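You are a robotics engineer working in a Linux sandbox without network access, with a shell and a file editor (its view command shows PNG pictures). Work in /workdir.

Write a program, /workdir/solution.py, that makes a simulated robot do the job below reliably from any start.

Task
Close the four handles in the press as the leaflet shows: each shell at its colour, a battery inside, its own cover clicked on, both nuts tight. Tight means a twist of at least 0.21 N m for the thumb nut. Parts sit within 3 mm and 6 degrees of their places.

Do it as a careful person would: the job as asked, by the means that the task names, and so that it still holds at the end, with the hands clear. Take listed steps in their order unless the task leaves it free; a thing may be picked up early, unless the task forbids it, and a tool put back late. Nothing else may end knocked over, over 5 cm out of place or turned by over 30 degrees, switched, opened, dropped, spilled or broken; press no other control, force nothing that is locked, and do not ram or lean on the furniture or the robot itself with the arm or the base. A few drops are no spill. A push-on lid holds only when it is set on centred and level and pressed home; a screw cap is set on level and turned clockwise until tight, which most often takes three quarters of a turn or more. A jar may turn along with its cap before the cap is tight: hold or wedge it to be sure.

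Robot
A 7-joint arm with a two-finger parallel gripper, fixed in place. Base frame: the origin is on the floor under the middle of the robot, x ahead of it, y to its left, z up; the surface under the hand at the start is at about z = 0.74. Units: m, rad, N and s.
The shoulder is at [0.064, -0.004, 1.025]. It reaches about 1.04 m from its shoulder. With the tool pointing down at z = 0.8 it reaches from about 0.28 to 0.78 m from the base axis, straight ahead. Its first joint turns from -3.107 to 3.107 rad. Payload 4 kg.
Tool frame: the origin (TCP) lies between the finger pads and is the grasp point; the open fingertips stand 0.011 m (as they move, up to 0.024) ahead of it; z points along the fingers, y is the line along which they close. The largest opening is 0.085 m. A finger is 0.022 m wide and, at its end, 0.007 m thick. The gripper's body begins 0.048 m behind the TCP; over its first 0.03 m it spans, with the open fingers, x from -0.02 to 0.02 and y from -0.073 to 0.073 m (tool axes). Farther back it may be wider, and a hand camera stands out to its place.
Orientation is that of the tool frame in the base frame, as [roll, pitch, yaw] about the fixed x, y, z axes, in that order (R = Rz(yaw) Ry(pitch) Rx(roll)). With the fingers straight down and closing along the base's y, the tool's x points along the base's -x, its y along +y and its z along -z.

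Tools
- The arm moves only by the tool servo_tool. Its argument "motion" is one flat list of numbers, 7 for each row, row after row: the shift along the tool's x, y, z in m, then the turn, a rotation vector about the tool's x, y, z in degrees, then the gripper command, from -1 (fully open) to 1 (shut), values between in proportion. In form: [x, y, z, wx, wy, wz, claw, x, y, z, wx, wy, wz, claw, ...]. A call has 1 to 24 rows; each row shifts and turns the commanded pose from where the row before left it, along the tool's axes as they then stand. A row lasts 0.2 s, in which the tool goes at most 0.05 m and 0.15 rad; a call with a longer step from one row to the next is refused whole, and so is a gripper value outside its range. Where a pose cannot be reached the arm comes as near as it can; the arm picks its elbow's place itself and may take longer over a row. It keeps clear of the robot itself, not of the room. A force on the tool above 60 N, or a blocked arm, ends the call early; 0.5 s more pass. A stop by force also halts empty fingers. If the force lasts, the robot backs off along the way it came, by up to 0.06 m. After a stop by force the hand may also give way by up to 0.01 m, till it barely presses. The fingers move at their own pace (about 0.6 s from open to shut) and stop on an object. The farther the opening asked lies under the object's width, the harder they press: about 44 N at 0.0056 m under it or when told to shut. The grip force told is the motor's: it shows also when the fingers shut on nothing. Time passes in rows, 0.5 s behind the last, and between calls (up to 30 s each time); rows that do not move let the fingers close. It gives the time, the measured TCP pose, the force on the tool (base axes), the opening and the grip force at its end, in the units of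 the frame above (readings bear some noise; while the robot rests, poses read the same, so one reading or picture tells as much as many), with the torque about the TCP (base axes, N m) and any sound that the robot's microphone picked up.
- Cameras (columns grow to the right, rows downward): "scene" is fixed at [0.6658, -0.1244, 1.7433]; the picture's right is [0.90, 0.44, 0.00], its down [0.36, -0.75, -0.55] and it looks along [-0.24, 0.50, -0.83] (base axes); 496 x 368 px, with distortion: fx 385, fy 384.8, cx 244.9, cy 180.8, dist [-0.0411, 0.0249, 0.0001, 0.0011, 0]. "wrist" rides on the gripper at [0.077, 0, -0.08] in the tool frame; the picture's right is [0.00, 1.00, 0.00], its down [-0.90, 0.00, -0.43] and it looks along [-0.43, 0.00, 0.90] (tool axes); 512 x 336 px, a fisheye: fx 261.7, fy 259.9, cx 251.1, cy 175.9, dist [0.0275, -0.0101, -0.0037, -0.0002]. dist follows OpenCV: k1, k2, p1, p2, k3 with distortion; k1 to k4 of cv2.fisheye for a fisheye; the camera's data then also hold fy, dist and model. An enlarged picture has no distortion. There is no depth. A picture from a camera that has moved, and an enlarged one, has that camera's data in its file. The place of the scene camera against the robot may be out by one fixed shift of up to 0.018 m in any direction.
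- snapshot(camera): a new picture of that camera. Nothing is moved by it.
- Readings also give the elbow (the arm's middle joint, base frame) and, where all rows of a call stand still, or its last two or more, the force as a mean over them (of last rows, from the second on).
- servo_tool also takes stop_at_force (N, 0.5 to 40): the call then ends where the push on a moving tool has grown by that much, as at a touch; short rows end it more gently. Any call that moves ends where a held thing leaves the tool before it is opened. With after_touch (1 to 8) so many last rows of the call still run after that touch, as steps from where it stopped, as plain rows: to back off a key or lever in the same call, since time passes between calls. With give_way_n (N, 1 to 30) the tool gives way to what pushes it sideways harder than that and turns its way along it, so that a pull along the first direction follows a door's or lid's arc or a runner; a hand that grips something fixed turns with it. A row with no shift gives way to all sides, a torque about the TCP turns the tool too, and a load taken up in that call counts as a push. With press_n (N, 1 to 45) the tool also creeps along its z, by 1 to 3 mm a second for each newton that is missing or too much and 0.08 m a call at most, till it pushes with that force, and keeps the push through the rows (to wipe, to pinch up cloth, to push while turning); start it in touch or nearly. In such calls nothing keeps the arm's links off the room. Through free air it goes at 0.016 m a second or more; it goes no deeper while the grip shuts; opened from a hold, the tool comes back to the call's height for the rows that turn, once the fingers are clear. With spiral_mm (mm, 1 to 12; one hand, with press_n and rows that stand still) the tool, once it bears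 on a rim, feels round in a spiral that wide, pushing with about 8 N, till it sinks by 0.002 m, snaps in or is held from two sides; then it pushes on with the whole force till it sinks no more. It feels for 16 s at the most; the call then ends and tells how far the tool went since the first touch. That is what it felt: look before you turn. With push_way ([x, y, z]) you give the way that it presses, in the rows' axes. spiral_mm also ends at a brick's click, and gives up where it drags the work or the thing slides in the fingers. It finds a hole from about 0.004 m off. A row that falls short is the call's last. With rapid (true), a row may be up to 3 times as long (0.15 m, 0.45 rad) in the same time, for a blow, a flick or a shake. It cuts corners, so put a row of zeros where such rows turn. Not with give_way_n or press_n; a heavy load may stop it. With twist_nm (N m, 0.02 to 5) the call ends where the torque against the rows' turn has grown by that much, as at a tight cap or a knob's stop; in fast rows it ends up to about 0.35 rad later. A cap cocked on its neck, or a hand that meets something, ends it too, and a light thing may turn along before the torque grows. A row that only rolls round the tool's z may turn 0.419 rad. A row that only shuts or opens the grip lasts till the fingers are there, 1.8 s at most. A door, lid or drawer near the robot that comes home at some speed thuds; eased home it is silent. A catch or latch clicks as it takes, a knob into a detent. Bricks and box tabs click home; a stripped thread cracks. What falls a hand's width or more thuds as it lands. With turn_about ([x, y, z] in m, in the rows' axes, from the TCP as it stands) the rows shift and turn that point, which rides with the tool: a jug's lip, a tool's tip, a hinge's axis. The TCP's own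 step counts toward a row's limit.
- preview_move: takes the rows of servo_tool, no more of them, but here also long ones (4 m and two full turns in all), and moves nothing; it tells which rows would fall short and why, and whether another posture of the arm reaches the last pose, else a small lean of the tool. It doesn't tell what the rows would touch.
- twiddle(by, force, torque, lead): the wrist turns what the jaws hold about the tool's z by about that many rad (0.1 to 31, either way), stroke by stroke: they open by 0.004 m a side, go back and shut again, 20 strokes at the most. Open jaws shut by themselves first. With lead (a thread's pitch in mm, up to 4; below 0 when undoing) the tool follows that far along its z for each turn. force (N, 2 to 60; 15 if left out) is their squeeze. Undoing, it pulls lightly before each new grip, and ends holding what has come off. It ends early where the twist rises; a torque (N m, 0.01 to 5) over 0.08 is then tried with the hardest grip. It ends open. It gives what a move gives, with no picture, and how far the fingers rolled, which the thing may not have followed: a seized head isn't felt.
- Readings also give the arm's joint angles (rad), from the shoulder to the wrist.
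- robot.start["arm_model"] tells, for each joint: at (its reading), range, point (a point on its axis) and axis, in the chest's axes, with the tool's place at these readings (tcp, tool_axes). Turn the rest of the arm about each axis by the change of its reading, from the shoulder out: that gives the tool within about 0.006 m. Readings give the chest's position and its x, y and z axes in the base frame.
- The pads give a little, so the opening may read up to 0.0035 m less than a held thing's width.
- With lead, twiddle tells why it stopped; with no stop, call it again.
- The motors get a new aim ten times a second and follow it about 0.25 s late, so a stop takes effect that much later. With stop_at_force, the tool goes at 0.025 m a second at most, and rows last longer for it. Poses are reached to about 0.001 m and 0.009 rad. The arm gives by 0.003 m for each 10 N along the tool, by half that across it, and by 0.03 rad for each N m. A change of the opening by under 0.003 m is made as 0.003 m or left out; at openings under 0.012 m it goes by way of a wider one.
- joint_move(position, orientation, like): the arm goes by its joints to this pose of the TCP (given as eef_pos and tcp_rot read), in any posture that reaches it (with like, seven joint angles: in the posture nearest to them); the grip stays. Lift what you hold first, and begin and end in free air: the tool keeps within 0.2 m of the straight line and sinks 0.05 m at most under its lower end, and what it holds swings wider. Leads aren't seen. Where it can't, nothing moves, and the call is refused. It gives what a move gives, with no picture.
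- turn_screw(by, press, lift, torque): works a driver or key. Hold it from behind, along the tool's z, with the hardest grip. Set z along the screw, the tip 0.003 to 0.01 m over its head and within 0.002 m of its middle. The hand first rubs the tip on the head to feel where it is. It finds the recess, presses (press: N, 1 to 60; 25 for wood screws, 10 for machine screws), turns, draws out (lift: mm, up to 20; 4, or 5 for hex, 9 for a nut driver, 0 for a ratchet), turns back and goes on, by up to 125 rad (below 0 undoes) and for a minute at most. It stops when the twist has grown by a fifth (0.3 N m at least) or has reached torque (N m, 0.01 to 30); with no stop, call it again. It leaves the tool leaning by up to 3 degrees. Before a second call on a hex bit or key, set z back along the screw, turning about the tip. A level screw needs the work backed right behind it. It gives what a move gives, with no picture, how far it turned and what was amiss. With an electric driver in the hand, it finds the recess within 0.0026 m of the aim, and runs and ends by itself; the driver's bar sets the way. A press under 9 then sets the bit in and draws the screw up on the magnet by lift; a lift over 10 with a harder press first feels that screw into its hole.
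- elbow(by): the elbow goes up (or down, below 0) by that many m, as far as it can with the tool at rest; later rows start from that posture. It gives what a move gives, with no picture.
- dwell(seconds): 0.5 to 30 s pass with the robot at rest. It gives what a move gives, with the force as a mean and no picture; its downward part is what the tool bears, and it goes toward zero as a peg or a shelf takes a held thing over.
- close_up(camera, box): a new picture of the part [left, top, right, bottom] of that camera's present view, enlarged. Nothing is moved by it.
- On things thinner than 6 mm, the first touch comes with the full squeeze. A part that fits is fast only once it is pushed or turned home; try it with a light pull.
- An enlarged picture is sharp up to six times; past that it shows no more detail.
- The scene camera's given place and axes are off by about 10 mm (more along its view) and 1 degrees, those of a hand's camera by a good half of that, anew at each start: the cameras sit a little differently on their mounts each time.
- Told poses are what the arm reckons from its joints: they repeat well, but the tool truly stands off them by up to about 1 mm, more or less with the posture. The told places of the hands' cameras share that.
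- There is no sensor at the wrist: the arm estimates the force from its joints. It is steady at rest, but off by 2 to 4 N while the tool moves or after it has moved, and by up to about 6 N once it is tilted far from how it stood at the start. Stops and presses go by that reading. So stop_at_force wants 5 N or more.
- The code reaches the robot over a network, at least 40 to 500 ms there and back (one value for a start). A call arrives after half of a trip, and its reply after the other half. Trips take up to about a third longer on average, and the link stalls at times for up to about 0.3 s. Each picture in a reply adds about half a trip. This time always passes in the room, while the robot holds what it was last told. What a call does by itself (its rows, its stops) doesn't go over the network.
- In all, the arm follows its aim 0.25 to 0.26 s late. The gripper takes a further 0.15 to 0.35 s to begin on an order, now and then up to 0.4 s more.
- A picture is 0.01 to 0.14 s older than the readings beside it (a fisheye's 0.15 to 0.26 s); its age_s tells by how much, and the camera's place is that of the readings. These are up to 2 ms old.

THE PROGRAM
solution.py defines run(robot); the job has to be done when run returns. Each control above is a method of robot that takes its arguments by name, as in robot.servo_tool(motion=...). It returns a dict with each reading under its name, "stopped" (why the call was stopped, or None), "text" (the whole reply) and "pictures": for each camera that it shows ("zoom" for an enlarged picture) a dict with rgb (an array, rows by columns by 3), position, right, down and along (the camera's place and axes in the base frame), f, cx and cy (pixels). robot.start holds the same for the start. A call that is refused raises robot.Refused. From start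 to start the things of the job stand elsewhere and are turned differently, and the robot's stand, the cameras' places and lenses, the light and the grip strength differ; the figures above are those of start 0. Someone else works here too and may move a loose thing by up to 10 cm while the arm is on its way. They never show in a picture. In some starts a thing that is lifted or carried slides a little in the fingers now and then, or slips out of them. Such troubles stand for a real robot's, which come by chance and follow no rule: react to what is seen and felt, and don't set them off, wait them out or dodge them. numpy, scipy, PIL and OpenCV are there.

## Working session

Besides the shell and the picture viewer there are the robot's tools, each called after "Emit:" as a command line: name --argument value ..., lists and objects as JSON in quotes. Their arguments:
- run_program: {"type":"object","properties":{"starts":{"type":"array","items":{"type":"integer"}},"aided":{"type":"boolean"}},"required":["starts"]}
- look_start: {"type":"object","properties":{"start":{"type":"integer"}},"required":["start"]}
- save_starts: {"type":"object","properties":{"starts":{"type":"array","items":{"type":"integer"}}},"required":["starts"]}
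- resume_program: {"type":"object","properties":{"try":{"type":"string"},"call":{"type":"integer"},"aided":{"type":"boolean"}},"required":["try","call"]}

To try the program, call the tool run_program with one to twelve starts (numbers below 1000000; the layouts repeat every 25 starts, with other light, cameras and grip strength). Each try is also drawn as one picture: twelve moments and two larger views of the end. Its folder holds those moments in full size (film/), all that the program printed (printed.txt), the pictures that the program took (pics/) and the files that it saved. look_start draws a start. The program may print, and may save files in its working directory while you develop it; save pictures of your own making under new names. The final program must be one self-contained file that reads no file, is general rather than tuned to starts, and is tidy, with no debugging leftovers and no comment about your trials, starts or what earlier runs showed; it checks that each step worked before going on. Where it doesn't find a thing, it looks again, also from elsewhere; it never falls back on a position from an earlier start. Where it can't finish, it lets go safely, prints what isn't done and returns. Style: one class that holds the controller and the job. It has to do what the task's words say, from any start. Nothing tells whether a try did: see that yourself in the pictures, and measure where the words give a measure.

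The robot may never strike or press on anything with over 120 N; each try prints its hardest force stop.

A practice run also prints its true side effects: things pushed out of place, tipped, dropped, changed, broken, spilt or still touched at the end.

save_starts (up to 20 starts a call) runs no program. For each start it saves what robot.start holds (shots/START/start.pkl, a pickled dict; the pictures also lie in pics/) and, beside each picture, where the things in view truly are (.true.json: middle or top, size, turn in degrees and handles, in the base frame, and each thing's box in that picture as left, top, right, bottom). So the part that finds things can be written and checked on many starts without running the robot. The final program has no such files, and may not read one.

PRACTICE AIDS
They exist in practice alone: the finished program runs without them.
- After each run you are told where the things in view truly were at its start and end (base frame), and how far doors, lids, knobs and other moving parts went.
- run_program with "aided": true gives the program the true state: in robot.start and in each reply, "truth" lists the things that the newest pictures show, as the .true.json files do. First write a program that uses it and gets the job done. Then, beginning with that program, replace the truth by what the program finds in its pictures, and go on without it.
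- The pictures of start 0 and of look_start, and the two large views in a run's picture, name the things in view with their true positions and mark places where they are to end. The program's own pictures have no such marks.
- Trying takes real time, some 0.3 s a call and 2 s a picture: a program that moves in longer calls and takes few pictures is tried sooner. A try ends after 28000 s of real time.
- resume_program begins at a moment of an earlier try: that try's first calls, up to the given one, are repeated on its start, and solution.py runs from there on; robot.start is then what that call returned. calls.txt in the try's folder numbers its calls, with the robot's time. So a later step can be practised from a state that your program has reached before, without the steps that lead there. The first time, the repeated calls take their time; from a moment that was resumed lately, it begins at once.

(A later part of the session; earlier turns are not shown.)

```bash
cd /workdir && cat src/c_arm.py src/d_vision.py
```

```text
# ---------------------------------------------------------------- the arm and its hand

DOWN = pose(rx=180)
CAMERA_PLACE = np.array([77, 0, -80])
FULLY_OPEN = 85
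ROW_SHIFT, CARRY_SHIFT, ROW_TURN = 46, 22, 8
GRID_CORNER, GRID_SIZE = np.array([-550, -800]), (1200, 1600)


def fingertip(opening):
    """How far the fingertips stand ahead of the TCP."""
    return 24 - 57.15 * (0.996 - np.sqrt(1 - (opening / 114.3 - 0.09) ** 2))


def finger_blocks(opening):
    y, z = opening / 2, fingertip(opening)
    links = ((11, 0, 7, 0, 8), (11, 0, 11, 8, 36), (19, -1, 13, 35, 70), (13, 13, 32, 42, 70))
    return [(-x, x, s * (y + y0), s * (y + y1), z - z1, z - z0) for s in SIDES for x, y0, y1, z0, z1 in links]


def hand_blocks(opening):
    """The fingers, the gripper's body, the cameras and the wrist, in the tool's frame."""
    return finger_blocks(opening) + [(-20, 20, -73, 73, -78, -48), (-46, 46, -46, 46, -360, -78), (46, 104, -24, 24, -125, -66),
                                     (-72, -46, -26, 26, -135, -88), (46, 85, -52, 52, -215, -140)]


@cache
def hand_points(opening, step):
    """Points all over the hand, a step apart on the fingers."""
    return np.vstack([lattice(*b, step if b[5] > -30 and b[4] > -60 else 16) for b in hand_blocks(opening)])


@cache
def hand_outline(opening):
    corners = np.vstack([block(*b) for b in hand_blocks(opening)])
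    return corners[ConvexHull(corners).vertices]


def arm_measures(start):
    model = start['arm_model']
    joints = 1000 * np.array([*model['point'], model['tcp']])
    shoulder = 1000 * np.array(start['chest position']) + [joints[0, 0], joints[0, 1], joints[1, 2]]
    return Item(shoulder=shoulder, lengths=norm(np.diff(joints[1::2], axis=0), axis=1))


def joint_angles(arm, T):
    """The joint angles that put the tool at T with the elbow up."""
    upper, fore, hand = arm.lengths
    wrist = T[..., :3, 3] - hand * T[..., :3, 2] - arm.shoulder
    reach = norm(wrist, axis=-1)
    turn = np.arctan2(wrist[..., 1], wrist[..., 0])
    bend = np.arccos(np.clip((reach ** 2 - upper ** 2 - fore ** 2) / (2 * upper * fore), -1, 1))
    lean = np.arccos(wrist[..., 2] / reach) - np.arctan2(fore * np.sin(bend), upper + fore * np.cos(bend))
    M = pose(ry=-np.degrees(lean + bend)) @ pose(rz=-np.degrees(turn)) @ T @ pose(rz=180)
    sign = np.where(M[..., 0, 2] < 0, -1, 1)
    return np.stack([turn, lean, 0 * turn, bend, -np.arctan2(sign * M[..., 1, 2], sign * M[..., 0, 2]),
                     sign * np.arccos(np.clip(M[..., 2, 2], -1, 1)),
                     -np.arctan2(sign * M[..., 2, 1], -sign * M[..., 2, 0])], -1)


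def reachable(arm, T, slack=0):
    q = abs(joint_angles(arm, T))
    return ((q[..., 3] > 0.35 - slack) & (q[..., 3] < 2.47 + slack / 4) & (q[..., 4] < 1.2 + 2 * slack)
            & (q[..., 5] < 1.9 + slack / 2) & (q[..., 6] < 2.75 + slack))


def bearing(arm, T):
    return np.degrees(np.arctan2(T[1, 3] - arm.shoulder[1], T[0, 3] - arm.shoulder[0]))


def route(arm, A, B, lift=0, pull=0):
    """The way of the tool from A to B, bowed upward and toward the robot, as a function of 0 to 1.

    The tool turns the way round that the last joint allows."""
    def split(T):
        tilt = turning([0, 0, -1], T[:3, 2])
        return vector(tilt)[3:], heading(inv(tilt) @ T)

    (tilt_a, yaw_a), (tilt_b, yaw_b) = split(A), split(B)
    turn = wrap(yaw_b - yaw_a)
    if abs(turn) > 20:
        turn = wrap(yaw_b - bearing(arm, B)) - wrap(yaw_a - bearing(arm, A)) + wrap(bearing(arm, B) - bearing(arm, A))
    inward = (arm.shoulder - (A[:3, 3] + B[:3, 3]) / 2) * [1, 1, 0]
    bow = pull * inward / norm(inward) + [0, 0, lift]

    def at(s):
        place = A[:3, 3] + np.outer(s, B[:3, 3] - A[:3, 3]) + np.outer(1 - (2 * s - 1) ** 6, bow)
        return pose(*place.T, *(tilt_a + np.outer(s, tilt_b - tilt_a)).T) @ pose(rz=yaw_a + s * turn) @ DOWN
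    return at


def waypoints(way, shift=ROW_SHIFT, turn=ROW_TURN):
    """Poses along a way, one for each row, with a soft start and a soft end."""
    s = np.linspace(0, 1, 200)
    T = way(s)
    steps = inv(T[:-1]) @ T[1:]
    turns = np.degrees(Rotation.from_matrix(steps[:, :3, :3]).magnitude())
    effort = np.r_[0, np.cumsum(np.maximum(norm(steps[:, :3, 3], axis=1) / shift, turns / turn) + 1e-9)]
    rows = np.arange(np.ceil(effort[-1] + 1.6))
    done = np.cumsum(np.minimum(np.minimum(rows, rows[::-1]) * 0.4 + 0.4, 1))
    return way(np.interp(done / done[-1] * effort[-1], effort, s))


def height_map(frame, bodies, margin):
    """The heights of convex bodies, widened by a margin, on a grid of 1 mm in the press's frame."""
    heights = np.full(GRID_SIZE, -PLATE_HEIGHT, np.float32)
    for points in sorted((moved(inv(frame), points) for points in bodies), key=lambda points: points[:, 2].max()):
        hull = cv2.convexHull(np.int32(np.rint(16 * (points[:, :2] - GRID_CORNER)[:, ::-1])))
        cv2.fillConvexPoly(heights, hull, float(points[:, 2].max()), shift=4)
    return Item(frame=frame, heights=cv2.dilate(heights, cv2.getStructuringElement(cv2.MORPH_ELLIPSE, (2 * margin + 1,) * 2)))


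def clearances(ground, T, points):
    """How far each point of a body at pose T stays above a height map."""
    P = moved(inv(ground.frame) @ T, points)
    cell = np.clip(np.rint(P[..., :2] - GRID_CORNER).astype(int), 0, np.subtract(GRID_SIZE, 1))
    return P[..., 2] - ground.heights[cell[..., 0], cell[..., 1]]


def headroom(ground, T, points):
    return clearances(ground, T, points).min(-1)


# ---------------------------------------------------------------- pictures

def make_view(picture, mount=np.eye(4)):
    """A picture in linear light (red, green, blue and their maximum) with its camera's pose."""
    told = pose(*1000 * np.asarray(picture['position']))
    told[:3, :3] = Rotation.from_matrix(np.c_[picture['right'], picture['down'], picture['along']]).as_matrix()
    light = (picture['rgb'].astype(np.float32) / 255) ** 2.2
    hidden = np.pad(np.zeros(np.subtract(light.shape[:2], 8), np.uint8), 4, constant_values=1)
    if picture.get('model') == 'fisheye':
        rows, columns = np.indices(hidden.shape)
        hidden[np.hypot(columns - picture['cx'], rows - picture['cy']) > 1.03 * picture['f']] = 1
    return Item(lens=picture, told=told, pose=told @ mount, light=np.dstack([light, light.max(2)]), hidden=hidden)


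def remounted(view, mount):
    return Item(**{**vars(view), 'pose': view.told @ mount})


def pixels(lens, local):
    """Where points, given in a camera's frame, lie in its picture."""
    x, y, z = np.moveaxis(local, -1, 0)
    if lens.get('model') == 'fisheye':
        radius = np.hypot(x, y) + 1e-9
        angle = np.minimum(np.arctan2(radius, z), 1.5)
        scale = angle * np.polyval([*lens['dist'][::-1], 1], angle ** 2) / radius
        x, y = x * scale, y * scale
    else:
        z = np.maximum(z, np.hypot(x, y) / 5 + 1e-9)
        x, y = x / z, y / z
        if lens.get('model'):
            k1, k2, p1, p2, k3 = lens['dist']
            r2 = x * x + y * y
            gain = np.polyval([k3, k2, k1, 1], r2)
            x, y = x * gain + 2 * p1 * x * y + p2 * (r2 + 2 * x * x), y * gain + p1 * (r2 + 2 * y * y) + 2 * p2 * x * y
    return np.stack([lens['f'] * x + lens['cx'], lens.get('fy', lens['f']) * y + lens['cy']], -1) - 0.5


def project(view, points):
    return pixels(view.lens, moved(inv(view.pose), points))


def sample(image, uv, how=cv2.INTER_LINEAR):
    """An image's values at a grid of pixel positions."""
    return cv2.remap(image, uv.astype(np.float32), None, how, borderMode=cv2.BORDER_REPLICATE)


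def covered(mask, uv):
    return sample(mask, uv[None], cv2.INTER_NEAREST)[0] > 0


def pixel_size(view, T):
    return norm(T[:3, 3] - view.pose[:3, 3]) / view.lens['f']


def outline(view, points, T, step):
    """A closed chain of points round the outline of a convex part at pose T, in the part's frame."""
    if is_solid(points):
        local = moved(inv(view.pose) @ T, points)
        flat = local[:, :2] / np.maximum(local[:, 2:], 1)
        points = points[cv2.convexHull(flat.astype(np.float32), returnPoints=False)[:, 0]]
    ends = np.roll(points, -1, 0)
    counts = np.maximum(norm(ends - points, axis=1) / step, 1).astype(int)
    side = np.repeat(np.arange(len(points)), counts)
    along = (np.arange(len(side)) - (np.cumsum(counts) - counts)[side]) / counts[side]
    return points[side] + (ends - points)[side] * along[:, None]


def fill(mask, uv):
    cv2.fillPoly(mask, [np.rint(16 * uv).astype(np.int32)], 1, shift=4)


def without(view, bodies):
    """The same view with all that lies in line with these convex bodies left out."""
    hidden = view.hidden.copy()
    for points in bodies:
        fill(hidden, project(view, outline(view, points, np.eye(4), 8)))
    return Item(**{**vars(view), 'hidden': hidden})


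def share_in_view(view, points):
    return 1 - covered(view.hidden, project(view, points)).mean()


def colour_at(view, points):
    """The middle colour, in linear light, of those of the points that show."""
    uv = project(view, points)
    shown = ~covered(view.hidden, uv)
    return np.median(sample(view.light, uv[None])[0, shown if shown.any() else slice(None), :3], 0)


def tint(colour):
    """Hue, saturation and value."""
    return cv2.cvtColor(np.float32([[colour]]) ** (1 / 2.2), cv2.COLOR_RGB2HSV)[0, 0]


# ---------------------------------------------------------------- fitting shapes to pictures

def edge_points(view, shape, T, spacing=4):
    """Points on a shape's outlines that should show, with their normals in the picture."""
    solids, rows = view.hidden.copy(), []
    top = max(points[:, 2].max() for points, _ in shape)
    for points, contrast in shape:
        chain = outline(view, points, T, spacing * pixel_size(view, T))
        uv = project(view, moved(T, chain))
        if is_solid(points):
            fill(solids, uv)
        if contrast is not UNSEEN:
            along = np.roll(uv, -1, 0) - uv
            turn = np.sign(np.sum(uv[:, 0] * along[:, 1] - uv[:, 1] * along[:, 0]))
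            normal = turn * along[:, ::-1] * [1, -1] / (norm(along, axis=1)[:, None] + 1e-9)
            marks = np.tile([contrast, is_solid(points), points[:, 2].min() == top], (len(uv), 1))
            rows.append(np.c_[(chain + np.roll(chain, -1, 0)) / 2, uv + along / 2, normal, marks])
    rows = np.vstack(rows)
    uv, normal, solid, on_top = rows[:, 3:5], rows[:, 5:7], rows[:, 8] > 0, rows[:, 9] > 0
    inner, outer = uv - 2 * normal, uv + 2.5 * normal
    unseen = (covered(view.hidden, inner) | covered(view.hidden, outer)
              | ~on_top & (covered(solids, outer) | ~solid & covered(solids, inner)))
    rows = rows[~unseen]
    return Item(points=rows[:, :3], normal=rows[:, 5:7], contrast=rows[:, 7], shown=1 - unseen.mean())


def edge_strength(rise, contrast):
    """How well outward changes of colour agree with the contrast that is expected."""
    return np.where(contrast == ANY, norm(rise[..., :3], axis=-1) / 1.5, -contrast * rise[..., 3])


def nearest_edges(view, edges, T, reach):
    """Where the best edge lies on each point's normal, within reach pixels, and whether there is one."""
    uv, normal = project(view, moved(T, edges.points)), edges.normal
    offsets = np.arange(-reach - 2.5, reach + 2.6, 0.25)
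    line = uv[:, None] + normal[:, None] * offsets[:, None]
    profile = sum(sample(view.light, line + side * normal[:, None, ::-1] * [1, -1], cv2.INTER_CUBIC) for side in (-1, 0, 1))
    profile = cv2.GaussianBlur(profile / 3, (17, 1), 2.8)
    strength = edge_strength(2 * (profile[:, 2:] - profile[:, :-2]), edges.contrast[:, None])[:, 8:-8]
    offsets, level = offsets[10:-10], profile[:, 10:-10, 3]
    before, middle, after = strength[:, :-2], strength[:, 1:-1], strength[:, 2:]
    peaks = (middle > before) & (middle >= after) & (middle > 0.025 * (level + 0.03))
    best = np.arange(len(uv)), (peaks * middle / (level + 0.03) / (1 + (offsets / reach) ** 2)).argmax(1)
    shift = 0.125 * (before - after)[best] / np.minimum((before - 2 * middle + after)[best], -1e-9)
    return uv + normal * (offsets[best[1]] + shift)[:, None], peaks[best]


def rough_fit(views, shape, T, spread, blurs=(3, 2, 1.2), tries=1500, pivot=np.eye(4)):
    """Tries poses round T, in ever smaller spreads, for the one whose outlines lie best on edges.

    The spread is given for shifts along and turns about the axes of the pivot, a frame on the shape."""
    random, best = np.random.default_rng(0), np.zeros(6)

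    def at(v):
        return T @ pivot @ pose(*v) @ inv(pivot)

    for stage, blur in enumerate(blurs):
        steps = best + random.uniform(-1, 1, (tries, 6)) * spread / 3 ** stage
        steps[0], score = best, 0
        for view in views:
            edges = edge_points(view, shape, at(best), 8)
            if len(edges.points):
                soft = np.log(cv2.GaussianBlur(view.light, (0, 0), blur) + 0.02)
                uv = project(view, moved(at(steps.T), edges.points))
                rise = sample(soft, uv + blur * edges.normal) - sample(soft, uv - blur * edges.normal)
                score = score + np.tanh(edge_strength(rise, edges.contrast) / 0.25).sum(1)
        best = steps[np.argmax(score)]
    return at(best)


def fine_fit(views, shape, T, spread, reaches=(4, 2.5, 2), pivot=np.eye(4), mount_spread=np.zeros(6)):
    """Least-squares fit of a shape's pose, and of the camera's mount if that has a spread.

    Gives the pose, the mount's correction, the share of outline points that lie on an edge
    and the share that could be seen."""
    scale = np.r_[spread, mount_spread].astype(float)
    free, v, share, shown = np.flatnonzero(scale), np.zeros(12), 0, 0

    def at(v):
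        return T @ pivot @ pose(*v[:6]) @ inv(pivot)

    def misfit(v, matches):
        T_now, mount = at(v), pose(*v[6:])
        return np.concatenate([np.sum((pixels(view.lens, moved(inv(view.pose @ mount) @ T_now, points)) - uv) * normal, 1)
                               for view, points, uv, normal in matches])

    for reach in reaches:
        matches, expected, shown = [], 0, 0
        for view in views:
            turned = Item(**{**vars(view), 'pose': view.pose @ pose(*v[6:])})
            edges = edge_points(turned, shape, at(v))
            if len(edges.points):
                uv, found = nearest_edges(turned, edges, at(v), reach)
                matches.append((view, edges.points[found], uv[found], edges.normal[found]))
                expected, shown = expected + len(found), max(shown, edges.shown)
        if sum(len(match[1]) for match in matches) < 8:
            share = 0
            break
        errors = misfit(v, matches)
        slopes = np.array([(misfit(v + 0.01 * np.eye(12)[i], matches) - errors) / 0.01 for i in free]).T
        change, prior = np.zeros(len(free)), 1 / scale[free] ** 2
        for width in np.geomspace(reach / 2, reach / 5, 6):
            weighted = slopes.T / (1 + ((errors + slopes @ change) / width) ** 2)
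            change = -np.linalg.solve(weighted @ slopes + np.diag(prior), weighted @ errors + prior * v[free])
        v[free] += change
        share = np.sum(abs(errors + slopes @ change) < 0.6 * reach) / expected
    return Item(pose=at(v), mount=pose(*v[6:]), share=share, shown=shown)


def proposals(view, shape, turn, window, half, step, count):
    """The poses, level with a square window, at which a shape seen from above lies best on edges.

    The flux of the picture's unit gradients through an outline is the sum of their divergence
    inside it, so one correlation scores all places for one turn."""
    top = max(points[:, 2].max() for points, _ in shape)
    radius = int(max(norm(points[:, :2], axis=1).max() for points, _ in shape) / step) + 3
    axis = np.arange(-half, half + step, step)
    x, y = np.meshgrid(axis, axis)
    uv = project(view, moved(window, np.c_[x.ravel(), y.ravel(), np.full(x.size, top)])).reshape(x.shape + (2,))
    blur = max(0.4 * step / pixel_size(view, window), 0.3)
    image = np.log(cv2.GaussianBlur(sample(cv2.GaussianBlur(view.light[..., 3], (0, 0), blur), uv), (0, 0), 0.6) + 0.02)
    gy, gx = np.gradient(image)
    gain = (sample(view.hidden, uv, cv2.INTER_NEAREST) == 0) / np.sqrt(gx ** 2 + gy ** 2 + 0.06 ** 2)
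    flux = np.float32(-np.gradient(gx * gain, axis=1) - np.gradient(gy * gain, axis=0))

    size, centre = 8 * (2 * radius + 1), 8 * radius + 3.5
    layers = np.zeros((2, size, size), np.uint8)
    for points, contrast in shape:
        fill(layers[int(contrast == DARK)], cv2.convexHull(np.float32(points[:, :2] * 8 / step + centre))[:, 0])
    drawing = np.float32(layers[0]) - layers[1]
    length = np.hypot(*np.gradient(cv2.GaussianBlur(drawing, (0, 0), 1))).sum() / 8
    angles = np.linspace(0, turn, max(int(turn * radius / 100), 1), endpoint=False)
    score, angle_at = np.full(flux.shape, -1, np.float32), np.zeros(flux.shape)
    for angle in angles:
        turned = cv2.warpAffine(drawing, cv2.getRotationMatrix2D((centre, centre), -angle, 1), (size, size))
        kernel = cv2.resize(turned, (size // 8, size // 8), interpolation=cv2.INTER_AREA) / length
        now = cv2.filter2D(flux, -1, kernel, borderType=cv2.BORDER_CONSTANT)
        angle_at[now > score] = angle
        score = np.maximum(score, now)
    found = []
    for _ in range(count):
        at = np.unravel_index(score.argmax(), score.shape)
        found.append((score[at], window @ pose(x[at], y[at], rz=angle_at[at])))
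        score[np.hypot(x - x[at], y - y[at]) < 20] = -1
    return found
```

```bash
cd /workdir && cat src/e_finding.py src/e_strays.py
```

```text
# ---------------------------------------------------------------- finding things

def level(T):
    return pose(*T[:3, 3], rz=heading(T))


def refit_press(view, T, spread):
    """The press's pose in one picture, from a guess that may be some way off."""
    T = rough_fit([view], PRESS, T, np.array([spread, spread, 1.5 * spread, 0, 0, spread / 4]), tries=400)
    return fine_fit([view], PRESS, T, [5, 5, 10, 1, 1, 2])


def find_press(view, window, half):
    """The press's pose if it shows in this window of a picture."""
    for _, T in proposals(view, [(PLATE, BRIGHT)], 180, window, half, 7, 5):
        fit = max((refit_press(view, T @ pose(rz=turn), 12) for turn in (0, 180)), key=lambda fit: fit.share)
        if fit.share > 0.82 and fit.shown > 0.3:
            return level(fit.pose)
    return None


def calibrate(views, press):
    """The wrist camera's true seat and the press's pose, from views of the press in several postures."""
    fits = [(view, refit_press(view, press, 16)) for view in views]
    fits = [(view, inv(view.pose) @ fit.pose) for view, fit in fits if fit.share > 0.7]
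    if len(fits) < 4:
        return None

    def misfit(v):
        truly = moved(press @ pose(*v[:3], rz=v[3]), PLATE)
        return np.r_[np.ravel([moved(view.told @ pose(*v[4:]) @ seen, PLATE) - truly for view, seen in fits]), v[4:] / 20]

    v = least_squares(misfit, np.zeros(10), loss='soft_l1').x
    views = [remounted(view, pose(*v[4:])) for view, _ in fits]
    fit = fine_fit(views, PRESS, press @ pose(*v[:3], rz=v[3]), [5, 5, 5, 0, 0, 2], mount_spread=[5, 5, 5, 1, 1, 1])
    return Item(press=fit.pose, mount=pose(*v[4:]) @ fit.mount) if fit.share > 0.75 else None


def find_leaflet(views, press):
    """The pose of the leaflet, which stands behind the press, and whether it was made out."""
    shape, guess = [(LEAFLET, BRIGHT)], press @ pose(170, 0, -PLATE_HEIGHT)
    views = [without(view, [moved(press, block(-75, 75, -179, 179, -PLATE_HEIGHT, 36))]) for view in views]
    T = rough_fit(views, shape, guess, np.array([70, 130, 0, 0, 0, 22]), blurs=(8, 4, 2), tries=2500)
    fit = fine_fit(views, shape, T, [10, 10, 0, 0, 0, 3])
    return fit.pose if fit.share > 0.5 else None


def hue_gap(a, b):
    return abs(wrap(a - b))


def patch(view, T, x0, x1, y0, y1, z):
    """Hue, saturation and value of a level rectangle on a thing."""
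    return tint(colour_at(view, moved(T, lattice(x0, x1, y0, y1, z, z, min(x1 - x0, y1 - y0) / 3))))


def read_labels(views, press):
    """The colours of the four nests."""
    gaps = np.zeros((len(NEST_Y), len(HUES)))
    for view, (nest, y) in product(views, enumerate(NEST_Y)):
        hue, saturation, _ = patch(view, press, -70, -62, y - 22, y + 22, 0)
        gaps[nest] += saturation * hue_gap(hue, np.array(list(HUES.values())))
    return [list(HUES)[k] for k in linear_sum_assignment(gaps)[1]]


def colour_of(view, kind, T):
    """The name of a thing's colour, or None if the colours there don't suit its kind."""
    if kind in ('shell', 'cover'):
        hue, saturation, value = patch(view, T, -45, 15, -20, 20, KINDS[kind].size[2])
        name = min(HUES, key=lambda name: hue_gap(hue, HUES[name]))
        below = patch(view, T, 28, 46, -6, 6, 0)
        if kind == 'cover' and (value < 1.3 * below[2] or (below[1] < 0.22) != (T[2, 3] > TABLE_Z + 6)):
            return None
        return name if saturation > 0.1 and hue_gap(hue, HUES[name]) < 40 else None
    if kind == 'battery':
        _, saturation, value = patch(view, T, -17, 17, -9, 9, 24)
        rim = [patch(view, T, -18, 18, y - 1, y + 1, 24)[2] for y in (-13.5, 13.5)]
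        return 'black' if saturation < 0.25 and max(rim) < 0.9 * value and min(rim) < 0.75 * value else None
    if kind == 'bar':
        hue, saturation, value = patch(view, T, -140, 140, -7, 7, 17)
        saturation = min(saturation, max(patch(view, T, y - 8, y + 8, -4, 4, 17)[1] for y in NEST_Y[1:3]))
        ends = [s for s in SIDES if share_in_view(view, moved(T, disc(158 * s, 0, 17, 11))) == 1]
        holes = [patch(view, T, 158 * s - 2, 158 * s + 2, -2, 2, 17)[2] < 0.8 * value for s in ends]
        return 'red' if hue_gap(hue, 3) < 15 and saturation > 0.4 and holes and all(holes) else None
    ring, top = (tint(colour_at(view, moved(T, disc(0, 0, 17, radius)))) for radius in (5, 11))
    return 'black' if hue_gap(ring[0], 42) < 25 and ring[1] > 0.15 and top[1] < 0.3 and top[2] < 1.1 * ring[2] else None


def obliqueness(view, T):
    return np.degrees(np.arctan2(apart(view.pose, T), view.pose[2, 3] - T[2, 3]))


def lying_spread(kind, shift, height, turn):
    """The spread of the pose of a thing that lies level."""
    return np.array([shift, shift, height, 0, 0, turn * {'nut': 0, 'bar': 0.3}.get(kind, 1)])


def follow(view, thing):
    """The fit of a thing that is looked for where it was last seen."""
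    shape = KINDS[thing.kind].shape
    spread = lying_spread(thing.kind, 3, 0, 2) + [5 * (thing.kind == 'bar'), 0, 0, 0, 0, 0]
    T = rough_fit([view], shape, thing.pose, spread, blurs=(1.5, 1), tries=300)
    return fine_fit([view], shape, T, lying_spread(thing.kind, 3, 0.4, 2), reaches=(2.5, 2))


def loose_thing(kind, colour, T, blur=np.inf, tumbled=False):
    """What is known of a thing. One that has tumbled doesn't lie level on the table."""
    return Item(kind=kind, colour=colour, pose=T, blur=blur, tumbled=tumbled, state='loose')


def find_things(view, kind, window, half):
    """The things of one kind that lie in a square window of the table."""
    spec, found = KINDS[kind], []
    step = max(pixel_size(view, window), 2.5 if kind == 'bar' else 1.2)
    offers = [offer for height in spec.stands
              for offer in proposals(view, spec.shape, spec.turn, raised(window, height), half, step, 3 * spec.count + 3)]
    for score, T in sorted(offers, key=lambda offer: -offer[0]):
        if score < spec.score or obliqueness(view, T) > 45 or any(apart(T, t.pose) < spec.size[0] / 3 for t in found):
            continue
        fits = []
        for turn in (0, 180) if spec.turn == 360 else (0,):
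            spread = lying_spread(kind, 2, 0, 3) + [spec.size[0] / 5, 0, 0, 0, 0, 0]
            start = rough_fit([view], spec.shape, T @ pose(rz=turn), spread, blurs=(1.2, 0.8), tries=400)
            fits.append(fine_fit([view], spec.shape, start, lying_spread(kind, 3, 0.4, 3), reaches=(2.5, 2)))
        fit = max(fits, key=lambda fit: fit.share)
        colour = colour_of(view, kind, fit.pose)
        if colour and fit.share > spec.share and fit.shown > (0.4 if kind == 'bar' else 0.85 if kind == 'battery' else 0.65):
            found.append(loose_thing(kind, colour, fit.pose, pixel_size(view, fit.pose) / fit.shown ** 2))
            view = without(view, [body(kind, fit.pose)])
    return found


# ---------------------------------------------------------------- finding a thing that has fallen
# A sketch is a list of convex parts, each with how it looks. A flat part shows from one side only.

MAT = np.array([0.34, 0.5, 0.41])
SKETCHES = {
    'shell': [(block(-52.5, 28.5, -22, 22, 0, 27), 'own'), (block(28.5, 51, 12, 22, 0, 21), 'own'),
              (block(28.5, 51, -22, -12, 0, 21), 'own'), (rect(-48, 26, -19, 19, 27), 'busy'), (rect(-46, 22, -16, 16, 0)[::-1], 'plain')],
    'battery': [(block(-26, 26, -18.5, 18.5, 0.5, 23.5), 'own'), (rect(-18, 18, -10, 10, 24), 'white')],
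    'cover': [(block(-51, 20.2, -21.7, 21.7, 0, 5), 'own'), (block(20.2, 51, 13, 21.7, 0, 5), 'own'),
              (block(20.2, 51, -21.7, -13, 0, 5), 'own')],
    'bar': [(block(-174, 174, -11, 11, 3, 17), 'own')] + [(rect(y - 15, y + 15, -9, 9, 0)[::-1], 'dark') for y in NEST_Y]
           + [(disc(158 * s, 0, z, 5.1)[::way], 'dark') for s in SIDES for z, way in ((17, 1), (3, -1))],
    'nut': [(cylinder(0, 0, 4, 17, 15.7), 'own'), (cylinder(0, 0, 0, 4, 9.5), 'own'),
            (disc(0, 0, 17, 6.1), 'brass'), (disc(0, 0, 0, 6.1)[::-1], 'brass')],
}


def creases(points, step):
    """Short pieces of a convex part's edges: start, end, and the normals of the faces to their left and right."""
    if is_solid(points):
        hull, edges = ConvexHull(points), []
        for (face, corner), other in np.ndenumerate(hull.neighbors):
            (a, b), (left, right) = points[np.delete(hull.simplices[face], corner)], hull.equations[[face, other], :3]
            if np.cross(left, right) @ (b - a) > 1e-6 and face < other:
                edges.append((a, b, left, right))
            elif np.cross(left, right) @ (b - a) < -1e-6 and face < other:
                edges.append((b, a, left, right))
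    else:
        normal = np.cross(points[1] - points[0], points[2] - points[1])
        edges = [(a, b, normal, 0 * normal) for a, b in zip(points, np.roll(points, -1, 0))]
    chains = [(np.linspace(a, b, int(norm(b - a) / step) + 2), left, right) for a, b, left, right in edges]
    return np.array([(a, b, left, right) for chain, left, right in chains for a, b in zip(chain, chain[1:])])


def ramp(values, low, high):
    """Rises from -1 at low to 1 at high."""
    return np.clip(2 * (values - low) / (high - low) - 1, -1, 1)


def likeness(view, kind, colour, known, scale):
    """Maps of how well the pixels suit each look, and a map of the edges' doubled directions.

    The known bodies are given from below, each with its colour. Where they explain a look, it counts for nothing.
    Nothing beyond the table suits."""
    rgb = cv2.GaussianBlur(view.light[..., :3], (0, 0), 0.7) ** (1 / 2.2)
    hue, saturation, _ = cv2.split(cv2.cvtColor(rgb, cv2.COLOR_RGB2HSV))
    mat = (hue_gap(hue, 146) < 22) & (abs(saturation - 0.33) < 0.1) & (view.hidden == 0)
    if mat.mean() > 0.02:
        rgb = np.float32(rgb * MAT / np.median(rgb[mat], 0))
    hue, saturation, value = cv2.split(cv2.cvtColor(rgb, cv2.COLOR_RGB2HSV))
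    gy, gx = np.gradient(np.log(cv2.GaussianBlur(rgb, (0, 0), max(0.4 / scale, 0.5)) + 0.05), axis=(0, 1))
    doubled = np.sum((gx + 1j * gy) ** 2, 2) / scale ** 2
    strength = abs(doubled)
    edges = doubled / (cv2.dilate(strength, np.ones((2 * int(1.3 / scale + 1) + 1,) * 2)) + 0.06 ** 2)
    busy = ramp(cv2.GaussianBlur(strength / (strength + 0.08 ** 2), (0, 0), 1.5 / scale), 0.1, 0.45)

    names, index = [None] + [name for _, name in known], np.zeros(hue.shape, np.int32)
    for k, (points, _) in enumerate(known):
        cv2.fillPoly(index, [np.int32(16 * project(view, outline(view, points, np.eye(4), 8)))], k + 1, shift=4)
    same, yellow, steel, black = (np.equal(names, name)[index] for name in (colour, 'yellow', 'steel', 'black'))

    def hued(wanted, least):
        return np.minimum(ramp(hue_gap(hue, wanted), 24, 12), ramp(saturation, 0.6 * least, least))

    table = np.uint8(index > 0) | cv2.erode(np.uint8(hued(146, 0.25) > 0), np.ones((7, 7)))
    if table.any():
        rim = cv2.convexHull(cv2.findNonZero(table))
        cv2.fillConvexPoly(table, rim, 1)
        cv2.polylines(table, [rim], True, 1, 1 if colour == 'black' else int(70 / scale))

    dark = np.minimum(ramp(saturation * value, 0.085, 0.045), ramp(value + 0.18 * steel, 0.7, 0.54))
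    if colour == 'black':
        own = dark
    elif colour == 'red':
        own = hued(4, 0.6)
    else:
        unlike_mat = ramp(saturation, 0.34, 0.42) if colour == 'green' else 1
        if kind == 'cover':
            shaded = np.minimum(unlike_mat, np.where(same, -1, 0.4))
            own = np.minimum(hued(HUES[colour], 0.18), np.maximum(shaded, ramp(value, 0.52, 0.68)))
        else:
            own = np.minimum(hued(HUES[colour], 0.25), np.maximum(unlike_mat, busy))
    edges *= cv2.dilate(np.uint8(own > -0.5), np.ones((2 * int(3 / scale + 1) + 1,) * 2))
    too_large = cv2.morphologyEx(np.uint8(own > 0), cv2.MORPH_OPEN, np.ones((int(1.7 * KINDS[kind].size[1] / scale),) * 2))
    own = np.clip(own, np.where(index > 0, -0.6, -1), np.where(table, np.where(same | too_large, 0, 1), -0.6))
    looks = {'own': own, 'busy': busy / 3, 'plain': -busy / 3, 'dark': np.minimum(dark - own, 2 * ~black),
             'white': np.minimum(ramp(saturation, 0.2, 0.1), ramp(value, 0.4, 0.6)) - own,
             'brass': 4 * (np.minimum(hued(43, 0.5), 1 - yellow) + 0.4)}
    shown = view.hidden == 0
    return {look: image * shown * (table | (look == 'own')) for look, image in looks.items()}, edges * shown * table


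def flow(image):
    """A field, as complex numbers, whose flux out of any outline is the image's sum within it."""
    rows, columns = np.ogrid[1 - image.shape[0]:image.shape[0], 1 - image.shape[1]:image.shape[1]]
    return fftconvolve(image, (columns + 1j * rows) / (2 * np.pi * np.maximum(rows ** 2 + columns ** 2, 1)), 'same')


def sketch_scorer(views, kind, colour, known, near):
    """A function that tells how well a stack of poses of a thing suits the pictures' colours and edges."""
    length, width, _ = KINDS[kind].size
    parts, layers = [(creases(points, length / 40 + 5), look) for points, look in SKETCHES[kind]], []
    for view in views:
        scale = pixel_size(view, near)
        looks, edges = likeness(view, kind, colour, known, scale)
        edges = cv2.GaussianBlur(np.dstack([edges.real, edges.imag]), (0, 0), 0.6 / scale)
        for look in dict.fromkeys(look for _, look in parts):
            field = scale * flow(looks[look])
            layers.append((view, scale, np.vstack([pieces for pieces, its in parts if its == look]),
                           np.float32(np.dstack([field.real, field.imag, edges * (look not in ('busy', 'plain'))]))))

    def score(T):
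        total = 0
        for view, scale, pieces, field in layers:
            local = inv(view.pose) @ T
            eye = inv(local)[:, :3, 3]
            left, right = (eye @ pieces[:, k].T > np.sum(pieces[:, 0] * pieces[:, k], 1) + 1e-6 for k in (2, 3))
            start, end = (pixels(view.lens, moved(local, pieces[:, k])).clip(0, np.subtract(field.shape[1::-1], 1)) for k in (0, 1))
            normal = (end - start) @ [1j * scale, -scale] * (1.0 * left - right)
            flux, doubled = np.moveaxis(sample(field, (start + end) / 2).view(np.complex64), -1, 0)
            total += np.real(flux.conj() * normal).sum(1) / (length * width)
            total += np.real(doubled.conj() * normal ** 2 / (abs(normal) + 1e-9)).sum(1) * 0.75 / (length + width)
        return total / len(views)
    return score


def laid_flat(kind, T, floor):
    """The nearest pose in which a thing lies on one of its faces at the height of the floor."""
    up, centre = T[2, :3], pose(*(T @ middle(kind))[:3, 3])
    face = up * [1, 1, 0] if kind == 'nut' and abs(up[2]) < 0.7 else up * (abs(up) == abs(up).max())
    T = centre @ turning(T[:3, :3] @ face, [0, 0, 1]) @ inv(centre) @ T
    return raised(T, floor - body(kind, T)[:, 2].min())


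def shows_underside(view, T):
    """From -1 to 1: whether a cover at T shows the ribs that are under the prongs of its fork."""
    x, y = np.meshgrid(np.arange(22, 44, 0.5), (-18, -17, 17, 18))
    uv = project(view, moved(T, np.c_[x.ravel(), y.ravel(), np.full(x.size, 3)])).reshape(x.shape + (2,))
    shade = cv2.GaussianBlur(np.log(sample(view.light[..., 3], uv) + 0.02), (7, 1), 1)
    return ramp(np.median(abs(2 * shade[:, 4:-4] - shade[:, 8:] - shade[:, :-8]), 1).min(), 0.05, 0.25)


def scattered(kind, ground, near, spread, count):
    """Poses in which a thing might have come to lie round a point."""
    random = np.random.default_rng(0)
    roll, pitch = random.normal(size=(2, count)) * random.choice((4, 25, 100), count)
    T = (pose(*near[:2, 3:] + random.uniform(-spread, spread, (2, count)), rz=random.uniform(0, 360, count))
         @ pose(rx=roll, ry=pitch * min(50 / KINDS[kind].size[0], 1)))
    return raised(T, random.exponential(5, count) - 3 - headroom(ground, T, skin(kind)[::3]))


def find_stray(views, kind, colour, known, ground, T):
    """The pose of a thing that lies anyhow, bred from a stack of guesses, and how well it suits the pictures."""
    length, centre, random = KINDS[kind].size[0], middle(kind), np.random.default_rng(0)
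    suits = sketch_scorer(views, kind, colour, known, T.mean(0))
    inside = moved(centre @ np.diag([0.7, 0.7, 0.7, 1]) @ inv(centre), skin(kind)[::3])

    def score(T):
        gaps, height = clearances(ground, T, inside), (T @ centre)[:, 2, 3] - ground.frame[2, 3]
        return suits(T) + np.clip(gaps, -8, 0).mean(1) / 4 - np.maximum(np.maximum(gaps.min(1) - 35, height - 70), 0) / 10

    def breed(T, count, step, turns=np.eye(4)[None]):
        T = T[np.argsort(-np.concatenate([score(some) for some in np.array_split(T, len(T) // 2000 + 1)]))[:count]]
        T = (T[:, None] @ turns).reshape(-1, 4, 4)
        spreads, brood = step * np.array([length / 100 + 0.5, 1, 1, 3, 140 / length, 140 / length]), max(300 // len(T), 16)
        for _ in range(4):
            steps = random.normal(size=(len(T) * brood, 6)) * spreads * (random.random((len(T) * brood, 6)) < 0.5)
            steps[::brood] = 0
            trials = np.repeat(T, brood, 0) @ centre @ pose(*steps.T) @ inv(centre)
            T = trials[np.arange(len(T)) * brood + score(trials).reshape(-1, brood).argmax(1)]
        return T

    flips = centre @ np.array([pose(rx=a) @ pose(rz=b) for a in (0, 90, 180, 270) for b in (0, 180)]) @ inv(centre)
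    slides = pose(np.linspace(-1, 1, 9) * (length / 20 + 8))
    for stage in ((90, 7), (40, 4), (6, 3, flips), (12, 2), (2, 1.2, slides)):
        T = breed(T, *stage)
    floors = ground.frame[2, 3] - np.array([0, PLATE_HEIGHT])
    flat = [laid_flat(kind, turned, floor) for turned, floor in product(breed(T, 1, 1)[0] @ flips, floors)]
    T = np.concatenate([breed(T, 2, 1.2, flips), breed(np.array(flat), 8, 1.2)])
    for stage in ((6, 1), (1, 0.6, slides), (4, 0.6), (1, 0.3)):
        T = breed(T, *stage)
    eyes = [(inv(T[0]) @ view.pose)[:3, 3] for view in views]
    if kind == 'cover' and sum(eye[2] / norm(eye) * shows_underside(view, T[0]) for view, eye in zip(views, eyes)) > 0:
        T = breed(breed(T, 1, 0.6, flips[4:5]), 1, 0.3)
    return Item(pose=T[0], score=score(T)[0])
```

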